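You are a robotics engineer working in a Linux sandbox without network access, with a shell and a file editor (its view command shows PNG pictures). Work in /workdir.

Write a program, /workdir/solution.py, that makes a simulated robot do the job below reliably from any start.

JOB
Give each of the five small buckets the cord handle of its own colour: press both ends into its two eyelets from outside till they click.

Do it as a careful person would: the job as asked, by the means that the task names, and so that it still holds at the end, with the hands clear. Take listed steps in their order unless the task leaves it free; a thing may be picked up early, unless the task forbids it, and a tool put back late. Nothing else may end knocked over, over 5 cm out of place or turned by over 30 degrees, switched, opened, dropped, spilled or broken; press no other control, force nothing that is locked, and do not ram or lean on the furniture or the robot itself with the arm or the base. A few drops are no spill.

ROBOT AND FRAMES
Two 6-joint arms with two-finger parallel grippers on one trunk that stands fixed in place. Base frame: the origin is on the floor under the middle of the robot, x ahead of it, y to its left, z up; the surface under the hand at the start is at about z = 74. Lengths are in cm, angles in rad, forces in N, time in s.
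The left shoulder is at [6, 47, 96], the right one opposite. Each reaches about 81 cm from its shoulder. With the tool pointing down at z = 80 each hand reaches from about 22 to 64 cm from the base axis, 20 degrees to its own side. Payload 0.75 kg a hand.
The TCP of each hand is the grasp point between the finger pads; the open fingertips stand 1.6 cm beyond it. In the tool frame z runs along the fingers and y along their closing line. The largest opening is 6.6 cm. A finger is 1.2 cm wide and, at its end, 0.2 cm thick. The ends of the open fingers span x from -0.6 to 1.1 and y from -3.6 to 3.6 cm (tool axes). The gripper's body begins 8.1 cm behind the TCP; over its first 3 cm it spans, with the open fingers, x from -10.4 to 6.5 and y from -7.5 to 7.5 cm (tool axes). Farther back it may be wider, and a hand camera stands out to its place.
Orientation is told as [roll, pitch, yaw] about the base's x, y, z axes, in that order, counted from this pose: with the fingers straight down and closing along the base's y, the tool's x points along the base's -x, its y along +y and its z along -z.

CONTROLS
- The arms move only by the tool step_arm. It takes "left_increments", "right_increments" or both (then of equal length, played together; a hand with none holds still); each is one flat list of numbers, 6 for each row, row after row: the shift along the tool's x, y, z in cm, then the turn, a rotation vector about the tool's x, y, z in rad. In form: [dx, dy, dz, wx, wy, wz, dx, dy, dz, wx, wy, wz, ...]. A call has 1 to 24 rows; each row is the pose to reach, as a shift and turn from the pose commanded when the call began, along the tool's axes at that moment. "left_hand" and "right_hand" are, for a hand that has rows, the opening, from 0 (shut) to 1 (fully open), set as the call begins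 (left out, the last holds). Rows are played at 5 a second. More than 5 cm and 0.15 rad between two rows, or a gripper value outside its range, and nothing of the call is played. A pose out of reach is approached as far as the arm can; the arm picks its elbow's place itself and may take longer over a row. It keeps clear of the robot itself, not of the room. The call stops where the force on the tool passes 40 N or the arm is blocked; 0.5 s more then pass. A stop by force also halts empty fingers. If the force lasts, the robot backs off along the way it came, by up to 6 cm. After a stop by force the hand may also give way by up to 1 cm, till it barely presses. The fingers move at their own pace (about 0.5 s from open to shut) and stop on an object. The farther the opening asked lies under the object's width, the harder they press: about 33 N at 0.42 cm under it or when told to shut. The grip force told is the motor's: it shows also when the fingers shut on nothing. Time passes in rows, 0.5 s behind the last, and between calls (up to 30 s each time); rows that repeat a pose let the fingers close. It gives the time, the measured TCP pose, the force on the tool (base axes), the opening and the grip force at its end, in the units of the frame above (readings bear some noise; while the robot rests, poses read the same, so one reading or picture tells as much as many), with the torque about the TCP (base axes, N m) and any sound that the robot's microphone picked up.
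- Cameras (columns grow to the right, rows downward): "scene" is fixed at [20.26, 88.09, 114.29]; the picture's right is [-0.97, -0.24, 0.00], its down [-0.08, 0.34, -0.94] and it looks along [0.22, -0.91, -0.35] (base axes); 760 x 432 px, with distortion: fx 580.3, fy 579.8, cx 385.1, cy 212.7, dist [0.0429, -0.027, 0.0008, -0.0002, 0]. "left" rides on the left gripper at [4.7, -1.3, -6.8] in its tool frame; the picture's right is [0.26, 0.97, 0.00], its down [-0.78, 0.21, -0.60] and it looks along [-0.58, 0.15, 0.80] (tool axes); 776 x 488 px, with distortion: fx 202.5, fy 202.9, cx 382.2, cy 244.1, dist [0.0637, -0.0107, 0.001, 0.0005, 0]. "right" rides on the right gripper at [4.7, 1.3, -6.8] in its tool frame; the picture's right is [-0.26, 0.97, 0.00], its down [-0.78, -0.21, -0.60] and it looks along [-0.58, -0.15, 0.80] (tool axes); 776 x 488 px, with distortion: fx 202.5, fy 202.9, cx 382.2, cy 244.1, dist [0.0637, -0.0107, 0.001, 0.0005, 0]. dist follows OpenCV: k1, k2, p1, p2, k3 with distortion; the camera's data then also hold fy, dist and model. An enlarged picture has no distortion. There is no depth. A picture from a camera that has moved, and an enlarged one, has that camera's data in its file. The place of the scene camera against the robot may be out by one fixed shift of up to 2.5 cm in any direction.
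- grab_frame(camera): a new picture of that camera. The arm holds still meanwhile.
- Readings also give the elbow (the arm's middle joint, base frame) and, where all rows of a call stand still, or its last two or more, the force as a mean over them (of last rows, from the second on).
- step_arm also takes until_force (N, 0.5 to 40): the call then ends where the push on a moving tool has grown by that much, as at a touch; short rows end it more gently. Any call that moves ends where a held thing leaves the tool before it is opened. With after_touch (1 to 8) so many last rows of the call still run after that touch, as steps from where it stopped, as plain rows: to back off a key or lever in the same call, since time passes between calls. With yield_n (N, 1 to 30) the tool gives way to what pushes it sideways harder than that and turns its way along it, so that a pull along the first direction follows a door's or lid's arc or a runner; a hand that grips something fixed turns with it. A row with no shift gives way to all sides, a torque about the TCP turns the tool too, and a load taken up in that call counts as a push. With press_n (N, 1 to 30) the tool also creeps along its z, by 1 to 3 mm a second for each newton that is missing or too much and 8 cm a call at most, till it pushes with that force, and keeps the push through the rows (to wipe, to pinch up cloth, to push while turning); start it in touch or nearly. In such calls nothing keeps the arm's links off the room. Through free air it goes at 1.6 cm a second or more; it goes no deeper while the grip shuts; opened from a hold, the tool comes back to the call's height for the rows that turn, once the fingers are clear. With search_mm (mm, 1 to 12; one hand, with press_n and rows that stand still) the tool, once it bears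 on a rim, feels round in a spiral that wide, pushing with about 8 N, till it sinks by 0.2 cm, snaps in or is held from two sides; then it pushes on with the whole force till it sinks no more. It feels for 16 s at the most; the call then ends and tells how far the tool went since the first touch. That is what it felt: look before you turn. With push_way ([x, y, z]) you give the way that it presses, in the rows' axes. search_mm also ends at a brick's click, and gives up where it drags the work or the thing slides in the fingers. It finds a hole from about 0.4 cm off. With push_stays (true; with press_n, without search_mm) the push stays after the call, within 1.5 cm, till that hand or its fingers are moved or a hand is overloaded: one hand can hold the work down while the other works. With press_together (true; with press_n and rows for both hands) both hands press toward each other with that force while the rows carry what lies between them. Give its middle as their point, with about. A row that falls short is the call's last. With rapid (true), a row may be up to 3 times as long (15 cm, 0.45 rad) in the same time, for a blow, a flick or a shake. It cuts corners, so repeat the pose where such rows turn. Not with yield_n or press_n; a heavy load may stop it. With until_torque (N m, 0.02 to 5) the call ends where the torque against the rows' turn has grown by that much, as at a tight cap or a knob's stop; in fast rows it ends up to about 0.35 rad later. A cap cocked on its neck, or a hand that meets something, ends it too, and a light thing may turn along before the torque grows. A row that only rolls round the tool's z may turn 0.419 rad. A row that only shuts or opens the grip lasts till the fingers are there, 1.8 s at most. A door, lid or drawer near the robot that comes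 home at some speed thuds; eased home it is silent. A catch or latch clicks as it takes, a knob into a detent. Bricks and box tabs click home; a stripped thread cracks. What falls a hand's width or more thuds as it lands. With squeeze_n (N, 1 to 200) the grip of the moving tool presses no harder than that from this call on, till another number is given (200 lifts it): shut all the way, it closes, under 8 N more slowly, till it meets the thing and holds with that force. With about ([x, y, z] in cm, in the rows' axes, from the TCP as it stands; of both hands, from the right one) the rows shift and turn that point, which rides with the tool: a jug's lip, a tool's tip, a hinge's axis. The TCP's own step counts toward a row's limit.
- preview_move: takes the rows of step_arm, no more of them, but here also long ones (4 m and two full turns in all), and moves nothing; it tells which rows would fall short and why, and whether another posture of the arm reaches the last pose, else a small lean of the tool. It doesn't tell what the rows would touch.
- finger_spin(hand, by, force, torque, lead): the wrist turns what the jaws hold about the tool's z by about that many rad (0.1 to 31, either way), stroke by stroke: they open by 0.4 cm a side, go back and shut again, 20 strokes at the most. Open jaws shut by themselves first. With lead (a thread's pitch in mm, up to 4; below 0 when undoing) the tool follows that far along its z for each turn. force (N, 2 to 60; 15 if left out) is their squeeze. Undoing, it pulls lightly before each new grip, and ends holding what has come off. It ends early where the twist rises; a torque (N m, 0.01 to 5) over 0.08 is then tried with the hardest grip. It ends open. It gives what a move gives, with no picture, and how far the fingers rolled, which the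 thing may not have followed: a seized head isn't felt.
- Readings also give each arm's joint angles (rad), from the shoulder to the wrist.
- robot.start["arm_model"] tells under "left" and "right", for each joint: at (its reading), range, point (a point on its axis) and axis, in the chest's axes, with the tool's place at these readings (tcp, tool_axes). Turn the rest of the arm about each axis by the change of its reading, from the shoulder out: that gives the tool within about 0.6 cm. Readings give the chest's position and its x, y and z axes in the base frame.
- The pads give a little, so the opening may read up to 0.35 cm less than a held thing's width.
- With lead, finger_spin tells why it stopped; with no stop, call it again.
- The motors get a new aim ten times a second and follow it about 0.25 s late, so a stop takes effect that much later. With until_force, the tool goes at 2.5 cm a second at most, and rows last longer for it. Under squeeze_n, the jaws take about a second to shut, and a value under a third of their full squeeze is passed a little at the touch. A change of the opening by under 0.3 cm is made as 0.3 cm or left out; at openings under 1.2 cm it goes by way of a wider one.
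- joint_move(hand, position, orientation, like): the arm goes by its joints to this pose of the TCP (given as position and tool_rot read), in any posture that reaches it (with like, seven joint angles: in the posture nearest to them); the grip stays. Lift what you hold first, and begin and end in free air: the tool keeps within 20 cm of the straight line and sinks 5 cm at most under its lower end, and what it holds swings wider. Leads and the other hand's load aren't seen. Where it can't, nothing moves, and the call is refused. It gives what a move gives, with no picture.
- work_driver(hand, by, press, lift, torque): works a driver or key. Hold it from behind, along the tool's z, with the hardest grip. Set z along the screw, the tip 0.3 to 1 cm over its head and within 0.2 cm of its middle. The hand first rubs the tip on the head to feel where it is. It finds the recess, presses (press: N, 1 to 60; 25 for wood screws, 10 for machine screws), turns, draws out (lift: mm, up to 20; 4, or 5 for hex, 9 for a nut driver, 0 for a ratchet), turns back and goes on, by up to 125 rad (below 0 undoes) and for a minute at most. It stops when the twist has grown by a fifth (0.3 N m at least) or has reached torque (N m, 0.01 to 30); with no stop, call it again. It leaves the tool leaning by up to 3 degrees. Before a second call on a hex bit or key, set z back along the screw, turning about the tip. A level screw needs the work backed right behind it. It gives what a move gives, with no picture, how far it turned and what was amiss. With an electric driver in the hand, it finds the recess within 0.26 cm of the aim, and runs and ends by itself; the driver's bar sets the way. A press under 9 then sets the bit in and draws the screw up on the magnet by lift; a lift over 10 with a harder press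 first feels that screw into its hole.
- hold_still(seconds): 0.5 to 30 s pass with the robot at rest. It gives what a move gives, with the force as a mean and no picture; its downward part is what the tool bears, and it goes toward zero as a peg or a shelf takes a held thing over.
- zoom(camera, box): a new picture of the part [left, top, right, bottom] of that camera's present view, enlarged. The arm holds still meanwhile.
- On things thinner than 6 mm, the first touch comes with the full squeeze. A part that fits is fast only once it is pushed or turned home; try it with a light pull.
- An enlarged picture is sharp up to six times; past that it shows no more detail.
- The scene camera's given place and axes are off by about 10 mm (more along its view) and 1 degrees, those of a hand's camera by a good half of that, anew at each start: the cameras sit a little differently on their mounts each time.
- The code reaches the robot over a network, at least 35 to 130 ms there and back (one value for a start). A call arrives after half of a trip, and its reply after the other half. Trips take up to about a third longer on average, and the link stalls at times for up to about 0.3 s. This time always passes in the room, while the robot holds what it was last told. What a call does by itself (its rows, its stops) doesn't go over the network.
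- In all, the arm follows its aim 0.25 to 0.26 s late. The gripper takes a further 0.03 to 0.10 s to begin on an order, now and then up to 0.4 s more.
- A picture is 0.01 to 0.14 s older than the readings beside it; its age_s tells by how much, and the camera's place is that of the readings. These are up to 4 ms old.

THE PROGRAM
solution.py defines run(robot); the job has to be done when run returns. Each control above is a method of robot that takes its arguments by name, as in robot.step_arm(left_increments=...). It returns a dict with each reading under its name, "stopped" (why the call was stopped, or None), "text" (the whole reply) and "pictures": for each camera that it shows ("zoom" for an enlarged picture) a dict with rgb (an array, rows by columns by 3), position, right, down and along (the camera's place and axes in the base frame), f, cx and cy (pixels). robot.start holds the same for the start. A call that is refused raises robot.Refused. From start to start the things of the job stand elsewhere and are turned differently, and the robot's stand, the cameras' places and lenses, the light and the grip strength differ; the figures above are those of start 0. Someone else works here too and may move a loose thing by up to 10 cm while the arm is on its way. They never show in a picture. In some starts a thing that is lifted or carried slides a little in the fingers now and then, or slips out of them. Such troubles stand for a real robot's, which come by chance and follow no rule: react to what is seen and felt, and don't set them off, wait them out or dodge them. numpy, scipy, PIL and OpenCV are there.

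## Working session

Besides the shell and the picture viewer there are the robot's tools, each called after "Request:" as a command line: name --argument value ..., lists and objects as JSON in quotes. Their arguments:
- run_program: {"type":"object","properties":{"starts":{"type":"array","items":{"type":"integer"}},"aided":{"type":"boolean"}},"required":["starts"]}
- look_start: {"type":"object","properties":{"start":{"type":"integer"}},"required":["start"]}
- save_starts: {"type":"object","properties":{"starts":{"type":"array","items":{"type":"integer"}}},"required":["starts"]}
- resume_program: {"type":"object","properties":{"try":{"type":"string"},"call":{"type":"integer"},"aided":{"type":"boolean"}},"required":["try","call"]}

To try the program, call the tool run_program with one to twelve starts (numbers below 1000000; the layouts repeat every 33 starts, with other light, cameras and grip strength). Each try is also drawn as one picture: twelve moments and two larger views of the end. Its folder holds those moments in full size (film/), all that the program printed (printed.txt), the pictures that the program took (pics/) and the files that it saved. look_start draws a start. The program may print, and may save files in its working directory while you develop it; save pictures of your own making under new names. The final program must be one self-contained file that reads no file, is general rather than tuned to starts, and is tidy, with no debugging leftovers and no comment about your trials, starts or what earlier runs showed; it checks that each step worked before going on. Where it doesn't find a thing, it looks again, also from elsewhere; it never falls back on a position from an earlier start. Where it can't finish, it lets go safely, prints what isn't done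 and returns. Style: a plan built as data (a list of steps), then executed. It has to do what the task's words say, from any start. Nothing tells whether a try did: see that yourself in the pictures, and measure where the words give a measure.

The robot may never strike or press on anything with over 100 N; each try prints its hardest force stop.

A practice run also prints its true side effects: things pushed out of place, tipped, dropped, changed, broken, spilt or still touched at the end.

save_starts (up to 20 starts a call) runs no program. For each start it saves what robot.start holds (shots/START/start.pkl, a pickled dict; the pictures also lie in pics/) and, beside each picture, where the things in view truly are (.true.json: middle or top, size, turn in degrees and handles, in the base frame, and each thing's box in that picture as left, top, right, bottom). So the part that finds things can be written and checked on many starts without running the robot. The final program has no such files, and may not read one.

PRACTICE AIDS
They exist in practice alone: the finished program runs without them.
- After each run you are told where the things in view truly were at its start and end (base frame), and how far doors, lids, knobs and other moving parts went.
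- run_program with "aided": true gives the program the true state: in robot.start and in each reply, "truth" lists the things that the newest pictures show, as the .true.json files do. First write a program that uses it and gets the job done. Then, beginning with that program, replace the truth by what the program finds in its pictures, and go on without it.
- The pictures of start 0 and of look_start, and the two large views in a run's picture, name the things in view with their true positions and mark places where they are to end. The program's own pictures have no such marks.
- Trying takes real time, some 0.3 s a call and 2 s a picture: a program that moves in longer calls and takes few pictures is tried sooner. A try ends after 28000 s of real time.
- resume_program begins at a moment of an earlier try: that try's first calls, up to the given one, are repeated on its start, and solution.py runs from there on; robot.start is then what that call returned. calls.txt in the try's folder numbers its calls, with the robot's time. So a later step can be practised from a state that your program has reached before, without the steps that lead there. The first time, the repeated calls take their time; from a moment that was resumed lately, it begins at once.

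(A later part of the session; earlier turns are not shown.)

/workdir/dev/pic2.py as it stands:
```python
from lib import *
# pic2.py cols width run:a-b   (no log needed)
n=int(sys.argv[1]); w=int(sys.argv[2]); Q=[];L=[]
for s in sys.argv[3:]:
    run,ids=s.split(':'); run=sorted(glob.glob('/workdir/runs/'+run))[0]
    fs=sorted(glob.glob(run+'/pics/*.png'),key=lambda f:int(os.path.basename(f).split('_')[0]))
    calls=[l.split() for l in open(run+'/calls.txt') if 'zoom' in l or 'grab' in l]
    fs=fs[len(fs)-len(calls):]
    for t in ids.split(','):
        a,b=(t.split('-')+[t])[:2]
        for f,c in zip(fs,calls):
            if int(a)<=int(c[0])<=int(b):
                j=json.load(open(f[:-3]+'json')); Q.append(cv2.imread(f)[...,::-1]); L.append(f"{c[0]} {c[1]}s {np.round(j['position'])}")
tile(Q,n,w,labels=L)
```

View /workdir/dev/m1.jpg

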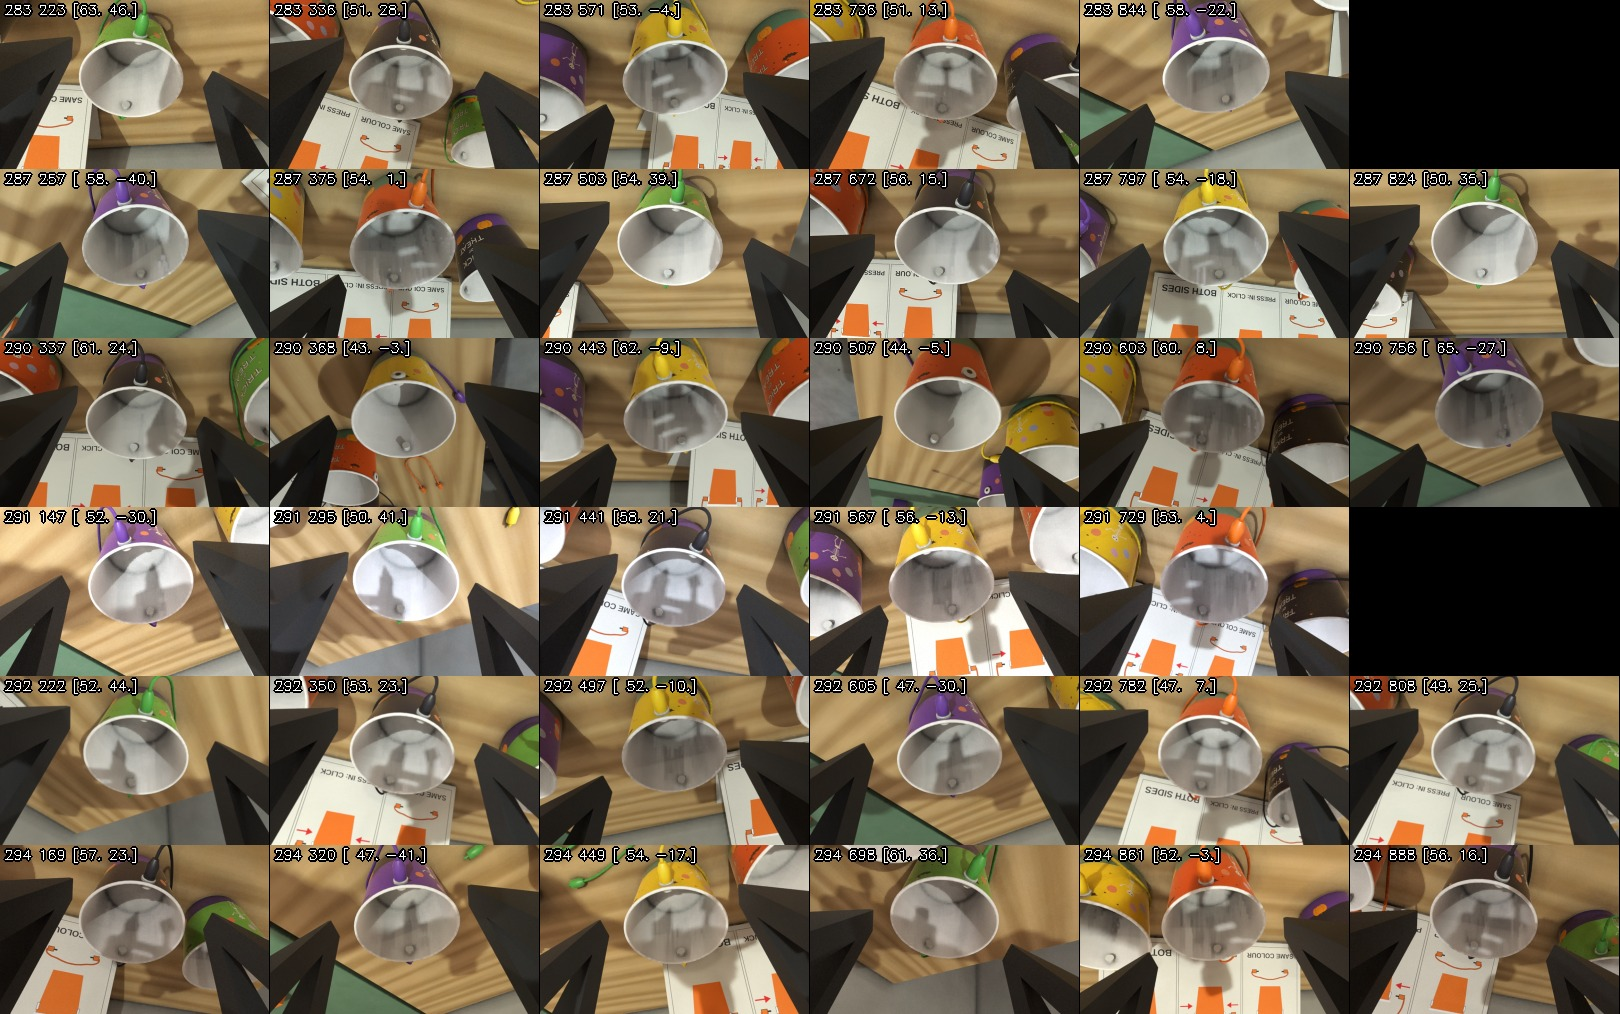

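View /workdir/dev/m.jpg

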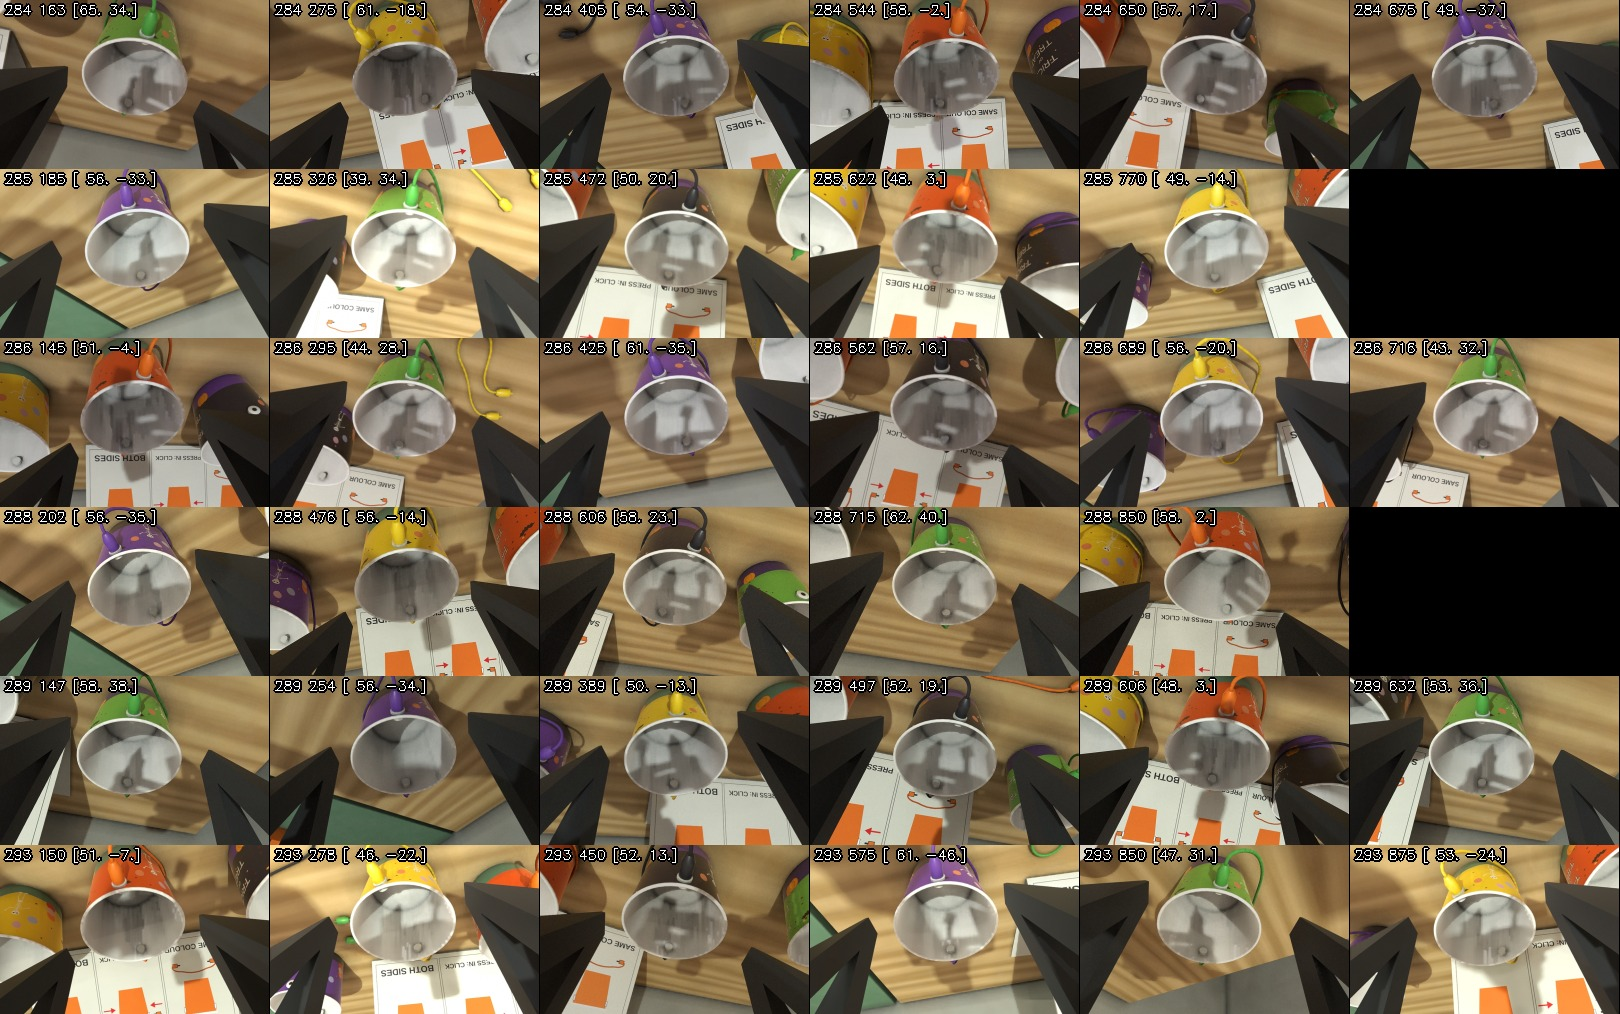

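View /workdir/runs/052_start293/film.png

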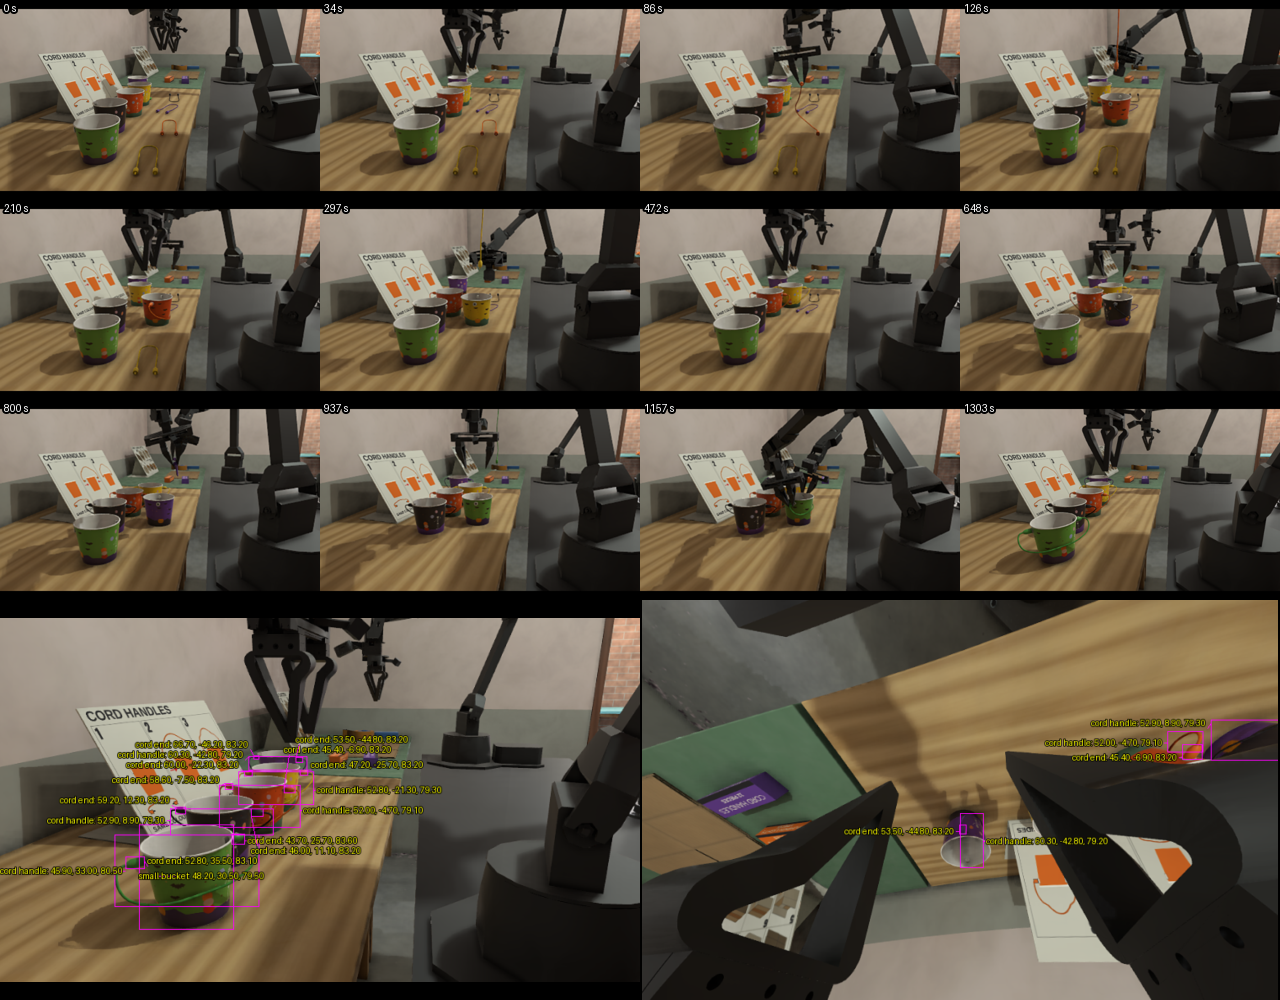

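```bash
cd /workdir && for r in 052_start293 050_start265; do echo == $r; grep -n hold_still runs/$r/calls.txt | awk -F: '{printf "%s ",$2}' | sed 's/ s hold_still/;/g'; echo; done; sed -n 276,330p runs/052_start293/calls.txt | tr '\n' ';'; echo; sed -n 466,545p runs/050_start265/calls.txt | tr '\n' ';'; echo; grep -n "^def pick_cord" solution.py; sed -n '/^def check_grips/,/^def take_both_ends/p' solution.py | head -260
```

```text
== 052_start293
35 47.8; 36 50.2; 37 55.1; 38 57.6; 39 62.0; 40 65.5; 78 132.3; 80 133.5; 187 302.1; 189 303.3; 289 440.5; 310 467.0; 311 471.8; 348 539.5; 350 540.8; 467 707.5; 469 708.8; 506 780.6; 508 781.9; 611 948.6; 613 949.8; 631 977.5; 633 978.7; 709 1055.4; 739 1119.3; 741 1120.5; 
== 050_start265
35 51.1; 36 54.6; 37 61.0; 38 64.7; 39 71.1; 40 75.7; 76 145.4; 78 146.6; 96 174.0; 98 175.3; 206 342.4; 208 343.6; 355 549.7; 357 550.9; 375 578.1; 377 579.3; 493 743.6; 530 805.1; 532 806.4; 637 957.1; 639 958.4; 676 1027.2; 678 1028.5; 
276 424.8 s step_arm;277 426.2 s step_arm;278 426.3 s zoom;279 430.3 s step_arm;280 430.4 s grab_frame;281 432.4 s step_arm;282 432.5 s zoom;283 435.1 s step_arm;284 435.1 s zoom;285 436.9 s step_arm;286 437.0 s zoom;287 438.5 s step_arm;288 439.4 s step_arm;289 440.5 s hold_still;290 441.9 s step_arm;291 444.3 s step_arm;292 447.3 s step_arm;293 448.9 s step_arm;294 449.1 s grab_frame;295 450.9 s step_arm;296 451.0 s grab_frame;297 452.4 s step_arm;298 452.5 s grab_frame;299 454.7 s step_arm;300 454.8 s grab_frame;301 456.1 s step_arm;302 457.6 s step_arm;303 457.7 s grab_frame;304 459.5 s step_arm;305 459.6 s grab_frame;306 461.1 s step_arm;307 461.2 s grab_frame;308 463.5 s step_arm;309 463.6 s grab_frame;310 467.0 s hold_still;311 471.8 s hold_still;312 477.3 s step_arm;313 477.4 s grab_frame;314 479.3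 s step_arm;315 479.4 s zoom;316 481.8 s step_arm;317 481.9 s zoom;318 483.6 s step_arm;319 483.7 s zoom;320 485.2 s step_arm;321 486.8 s step_arm;322 486.9 s zoom;323 492.5 s step_arm;324 495.8 s step_arm;325 497.2 s step_arm;326 499.6 s step_arm;327 499.7 s grab_frame;328 502.5 s step_arm;329 502.6 s zoom;330 505.3 s step_arm;
466 699.8 s zoom;467 702.2 s step_arm;468 705.1 s step_arm;469 705.2 s grab_frame;470 707.2 s step_arm;471 707.4 s zoom;472 709.8 s step_arm;473 709.9 s zoom;474 711.6 s step_arm;475 711.7 s zoom;476 713.9 s step_arm;477 714.0 s zoom;478 717.6 s step_arm;479 720.5 s step_arm;480 722.7 s step_arm;481 725.3 s step_arm;482 725.5 s grab_frame;483 727.9 s step_arm;484 728.0 s zoom;485 730.3 s step_arm;486 731.5 s step_arm;487 731.6 s grab_frame;488 734.0 s step_arm;489 735.6 s step_arm;490 737.4 s step_arm;491 739.2 s step_arm;492 742.5 s step_arm;493 743.6 s hold_still;494 745.3 s step_arm;495 746.9 s step_arm;496 748.1 s step_arm;497 751.0 s step_arm;498 752.4 s step_arm;499 752.5 s grab_frame;500 754.4 s step_arm;501 754.5 s grab_frame;502 755.9 s step_arm;503 756.1 s grab_frame;504 758.5 s step_arm;505 758.6 s grab_frame;506 763.0 s step_arm;507 763.1 s grab_frame;508 765.5 s step_arm;509 765.6 s zoom;510 769.0 s step_arm;511 769.1 s zoom;512 772.4 s step_arm;513 773.6 s step_arm;514 773.8 s grab_frame;515 776.4 s step_arm;516 778.0 s step_arm;517 779.9 s step_arm;518 781.1 s step_arm;519 782.4 s step_arm;520 784.8 s step_arm;521 786.4 s step_arm;522 788.1 s step_arm;523 789.3 s step_arm;524 791.3 s step_arm;525 791.5 s zoom;526 793.3 s step_arm;527 798.8 s step_arm;528 800.1 s step_arm;529 801.5 s step_arm;530 805.1 s hold_still;531 805.2 s zoom;532 806.4 s hold_still;533 806.5 s zoom;534 806.6 s zoom;535 809.4 s step_arm;536 809.5 s zoom;537 811.7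 s step_arm;538 811.8 s zoom;539 813.9 s step_arm;540 814.0 s zoom;541 818.2 s step_arm;542 818.3 s zoom;543 818.8 s zoom;544 822.6 s step_arm;545 824.0 s step_arm;
1341:def pick_cord(scene, bucket):
def check_grips(rig):
    for arm in rig.holders():
        if arm.width < 0.75:
            raise Trouble(f"the plug has left the {arm.side} hand")


def pick_cord(scene, bucket):
    """Takes up the cord by one end: a loose one from the table, or the one that sits in the bucket already."""
    rig = scene.rig
    if bucket.seated == 2 or rig.holders():
        return
    plan = plan_pick(scene, bucket)
    if not plan:
        raise Trouble(f"the {bucket.colour} bucket or a free end of its cord was not found")
    _, arm, end, pitch, roll = plan
    place, axes = end
    bucket.tried.append(place)
    arm.other.park()
    at, rot = plug_grasp(place, axes, pitch, roll)
    arm.travel([*at[:2], CLEAR_Z], rot, PLUG_OPENING)
    scene.map_buckets([arm.view(arm.picture())])
    for stage, (slack, turns, opening) in enumerate([(LYING_SLACK, REVERSED, None), (NEAR_SLACK, (), None), (NEAR_SLACK, (), 2.2)]):
        at, rot = plug_grasp(place, axes, pitch, roll)
        if hand_gap(scene, arm, at, rot, but=bucket if bucket.seated else None) < -0.4:
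            raise Trouble(f"there is no room for the hand at the {bucket.colour} cord's end")
        arm.go(at - (1.8, 1.8, 0.8 * abs(roll) - 0.03)[stage] * rot[:, 2] + (3.2, 0, 0)[stage] * UP, rot, opening, pace=2.5)
        place, axes = locate_plug(arm, bucket.colour, place, axes, slack, turns)
        if not stage:
            bucket.close_seen.append((place, axes))
            if axes[:, 0] @ end[1][:, 0] < 0:
                raise Trouble(f"the {bucket.colour} cord's end points the other way")
            pitch, roll = (plan_grasp(scene, bucket, (place, axes), arm) or plan)[-2:]
    for _ in range(2):
        error = (place - arm.at(GRASP)) @ arm.pose[1] * [1, 1, arm.read("contact_force")[2] < 6]
        if (np.abs(error) < [0.2, 0.4, 0.25]).all():
            break
        rig.nudge({arm: (GRASP, arm.at(GRASP + error))})
        place, axes = locate_plug(arm, bucket.colour, place, axes, NEAR_SLACK)
    arm.unload()
    shut_on_plug(arm, place, axes)
    arm.plug.seated = bool(bucket.seated)
    arm.rise(CLEAR_Z, pace=1.5)
    check_grips(rig)
    bucket.taken, bucket.ends, bucket.close_seen, bucket.tried, bucket.cord = True, [], [], [], np.zeros((0, 3))
    arm.park()
    check_grips(rig)


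def sight_bucket(scene, bucket, arm):
    """Takes a close look at a bucket for its place and, while its eyelets are empty, for its turn."""
    options = []
    for angle, pitch in product(np.arange(16) * np.pi / 8, (0.15, 0.4)):
        rot = facing(angle + np.pi, pitch)
        place = bucket.place + 10 * heading(angle) + 11 * UP - rot @ (arm.mount[0] * [0, -1, 0])
        options.append((0.3 * arm.strain(place, rot) + crowding(hand_gap(scene, arm, place, rot), 6, 3), angle, place, rot))
    looked = []
    for _ in range(3):
        choice = cheapest((cost + 4 * np.sin(angle - bucket.angle) ** 2 + sum(12 * np.cos(angle - old) ** 4 for old in looked), angle, *pose)
                          for cost, angle, *pose in options)
        if not choice:
            break
        looked.append(choice[1])
        arm.travel(*choice[2:], Arm.WIDE)
        view = arm.peer(bucket.place, 20)
        rim = locate_rim(view, bucket.place, 3.5)
        if not rim or scene.buckets[wall_colours(view, rim[0]).argmax()] is not bucket:
            continue
        score, _, axes = find_eyelet(view, *rim)
        bucket.stands_at(rim[0])
        if bucket.seated:
            return
        if score > 0.6:
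            bucket.angle = bearing(axes[:, 0])
            return
    raise Trouble(f"the {bucket.colour} bucket is not where it was")


def carry(bucket, arm, grasp, way):
    """Takes a bucket by its wall and carries it just above the points of a way."""
    offset, side, pitch = grasp
    place, rot = wall_grasp(bucket.place, bucket.angle + offset, side, pitch)
    arm.travel(place - 4 * rot[:, 2], rot, WALL_OPENING)
    rim = locate_rim(arm.view(arm.picture()), bucket.place, 1.8)
    if not rim:
        raise Trouble(f"the {bucket.colour} bucket is not where it was")
    centre = rim[0]
    arm.go(*wall_grasp(centre, bucket.angle + offset, side, pitch), pace=1.0)
    arm.grip(0)
    if not 0.04 < arm.width < 0.45:
        raise Trouble(f"the fingers did not get the {bucket.colour} bucket's wall")
    (place, rot), angle, turned = arm.pose, bucket.angle, bucket.turned
    arm.load = place[2]
    arm.go(place + 3 * UP, rot, pace=1.0)
    for goal, swing in way:
        if arm.width < 0.04:
            raise Trouble(f"the {bucket.colour} bucket has slipped from the fingers")
        spin = turn(swing * UP)
        arm.go(goal + (centre[2] + 3 - RIM_Z) * UP + spin @ (place - centre), spin @ rot, pace=1.8)
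        bucket.stands_at(goal)
        bucket.angle, bucket.turned = angle + swing, turned + swing
    set_down(arm)


def set_down(arm):
    """Lowers a carried bucket to the height at which it was taken, and lets go."""
    (place, rot), level, arm.load = arm.pose, arm.load, None
    if arm.width > 0.04:
        arm.go([*place[:2], level + 0.1], rot, pace=0.6)
    arm.grip(WALL_OPENING)
    arm.go(arm.at([0, 0, -4]), rot, pace=1.5)


def bring_bucket(scene, bucket):
    """The free hand stands the bucket where both hands can get at its eyelets, while the other holds the cord up."""
    rig = scene.rig
    if bucket.seated or stands_ready(scene, bucket):
        return
    for arm in rig.free_arms():
        if np.linalg.norm((bucket.place - arm.shoulder)[:2]) > 71 or bucket.troubles > 1 and arm.sign * bucket.place[1] < 0:
            take_hanging_end(scene, arm, bucket.colour)
    if not rig.free_arms():
        leave_end_hanging(rig.left if bucket.place[1] > 0 else rig.right)
    arm = rig.free_arms()[0]
    scene.look_again(MIDDLE_VIEWS)
    sight_bucket(scene, bucket, arm)
    bucket.home = bucket.home or (bucket.place, bucket.angle)
    spot = plan_work_spot(scene, bucket)
    if not spot:
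        raise Trouble(f"there is no room to work on the {bucket.colour} bucket")
    _, goal, angle, bucket.roll = spot
    swing = (angle - bucket.angle) % np.pi
    plan = plan_carry(scene, bucket, [arm], goal, {swing: 0.5 * swing, swing - np.pi: 0.5 * (np.pi - swing)})
    if not plan:
        raise Trouble(f"the {bucket.colour} bucket cannot be brought")
    carry(bucket, *plan[1:])
    sight_bucket(scene, bucket, arm)
    bucket.allowance = press_cost(scene, bucket, goal, angle, bucket.roll) + 6
    if not stands_ready(scene, bucket):
        raise Trouble(f"the {bucket.colour} bucket does not stand as it should")


def hold_abreast(rig):
    """Brings both hands, with the cord between them, side by side over the table."""
    low = {arm: arm.raised(CLEAR_Z + 6) for arm in rig.arms if arm.pose[0][2] < CLEAR_Z}
    if low:
        rig.drive(low, pace=2.0)
    rig.go({arm: arm.mirrored(ABREAST) for arm in rig.arms}, pace=2.5)


def leave_end_hanging(arm):
    """Takes one hand's end of the cord to where it would hang, and lets go of it."""
    place, rot = arm.mirrored(TAKING)
    hold_abreast(arm.rig)
    arm.rig.go({arm: (place - rot @ GRASP + 1.5 * UP, rot), arm.other: arm.other.mirrored(HANGING)}, pace=2.5)
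    let_go(arm)
    arm.go(place - 10 * rot[:, 2], rot, Arm.WIDE, pace=2.0)


def wait_till_still(arm, place):
    """Waits till two pictures in a row show the cord that hangs about a place at rest."""
    patch = place + plan_grid((-8, -5), (8, 5), 0.05, 0)[..., [0, 2, 1]]

    def look(pause):
        arm.rig.wait(pause)
        view = arm.peer(place, 14)
        return blur(sample(view.rgb, view.pixels(patch)), 2)

    for _ in range(10):
        changed = np.abs(look(3.0) - look(0.5)).max(2) > 35
        if changed.mean() < 0.006:
            return


def take_hanging_end(scene, arm, colour):
    """One hand holds the cord up high, and this one takes the plug that dangles from it."""
    rig = scene.rig
    place, level = arm.mirrored(TAKING)
    arm.rise(place[2] + 1)
    rig.go({arm: (place - 10 * level[:, 2], level), arm.other: arm.other.mirrored(HANGING)}, pace=3.0)
    arm.grip(Arm.WIDE)
    wait_till_still(arm, place)
    check_grips(rig)
    plumb = axes_along(-UP, level[:, 2])
    try:
        place, axes = locate_plug(arm, colour, place, plumb, HANGING_SLACK, least=0.62)
    except Trouble:  # it swings after all, or it hangs crooked
        wait_till_still(arm, place)
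        place, axes = locate_plug(arm, colour, place, plumb, HANGING_SLACK, KINKED, 0.6, least=0.5)
    for back in (3.5, 0.0):
        grasp = plan_hanging_grasp(scene, arm, place, axes, level[:, 2])
        if not grasp:
            raise Trouble(f"the {colour} cord's end hangs too crooked to be taken")
        arm.go(place - grasp[1] @ (HANGING_GRASP + DROOP + [0, 0, back]), grasp[1], 3.4, least=5)
        place, axes = locate_plug(arm, colour, place, axes, np.multiply(NEAR_SLACK, 1 + back / 4), 0.7 * KINKED[:6], 0.55)
    for _ in range(3):
        if (np.abs((place - arm.at(HANGING_GRASP)) @ arm.pose[1]) < [0.16, 0.4, 0.2]).all():
            break
        rig.nudge({arm: (HANGING_GRASP, place)})
        place, axes = locate_plug(arm, colour, place, axes, NEAR_SLACK)
    shut_on_plug(arm, place, axes)
    hold_abreast(rig)
    check_grips(rig)


def take_both_ends(scene, bucket):
```

```bash
cd /workdir/dev && OMP_NUM_THREADS=1 python3 pic2.py 4 420 050_start265:487,499,501,503,505,509,511,525 052_start293:282,284,286,294,296,315 052_start290:190-230 2>&1 | tail -3; python3 -c "
import cv2;im=cv2.imread('m.jpg');print(im.shape);cv2.imwrite('m.jpg',im[:1060])"; N=9 OMP_NUM_THREADS=1 bash -c 'cp m.jpg m1.jpg; python3 pic3.py 185 052_start290'
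```

```text
(2112, 1680, 3)
```

View /workdir/dev/m1.jpg

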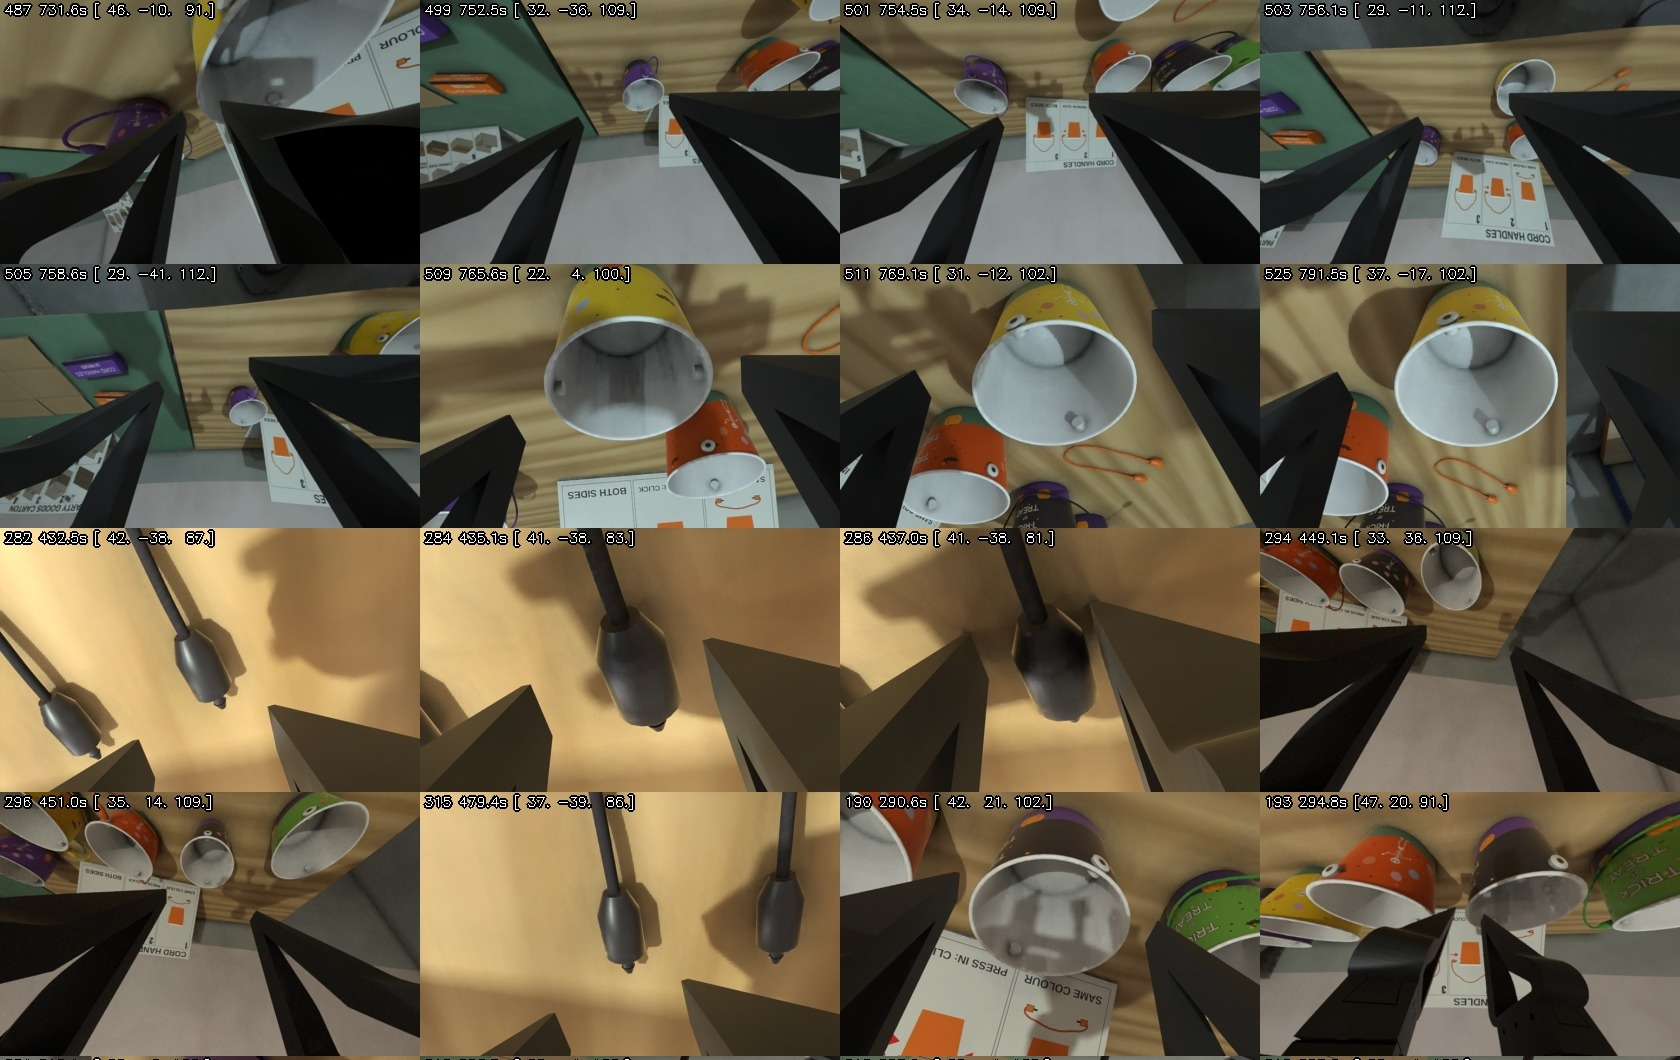

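View /workdir/dev/m.jpg

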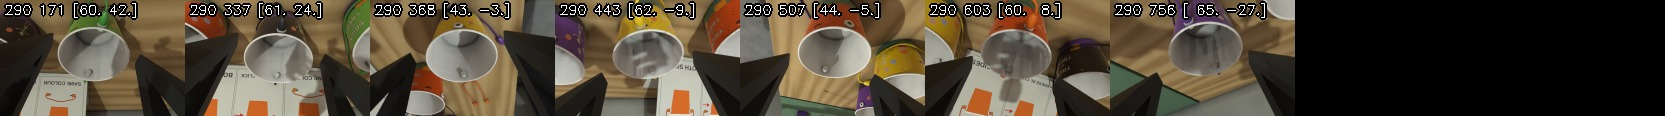

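```bash
cd /workdir && cmp solution.py runs/050_start259/solution.py && cmp solution.py runs/052_start294/solution.py && echo "same as tested"; rm -rf __pycache__; grep -nE "note\(|open\(|pickle|imwrite|imread|truth|np\.load|np\.save" solution.py; grep -n "print(" solution.py; grep -nE "^(import|from) " solution.py; grep -niE "(#|\"\"\").*\b(trial|start [0-9]+|earlier run|practice|debug|todo)\b" solution.py; echo checked
```

```text
same as tested
1901:            print(f"Setback with the {bucket.colour} handle in {step.__name__}: {trouble}")
1915:            print(f"Not done: the {bucket.colour} bucket's handle has {bucket.seated} of its 2 ends in.")
8:from contextlib import suppress
9:from functools import cached_property
10:from itertools import product
12:import cv2
13:import numpy as np
14:from scipy import ndimage
15:from scipy.cluster.hierarchy import fcluster, linkage
16:from scipy.optimize import least_squares, linear_sum_assignment
17:from scipy.spatial.distance import cdist
18:from scipy.spatial.transform import Rotation
checked
```

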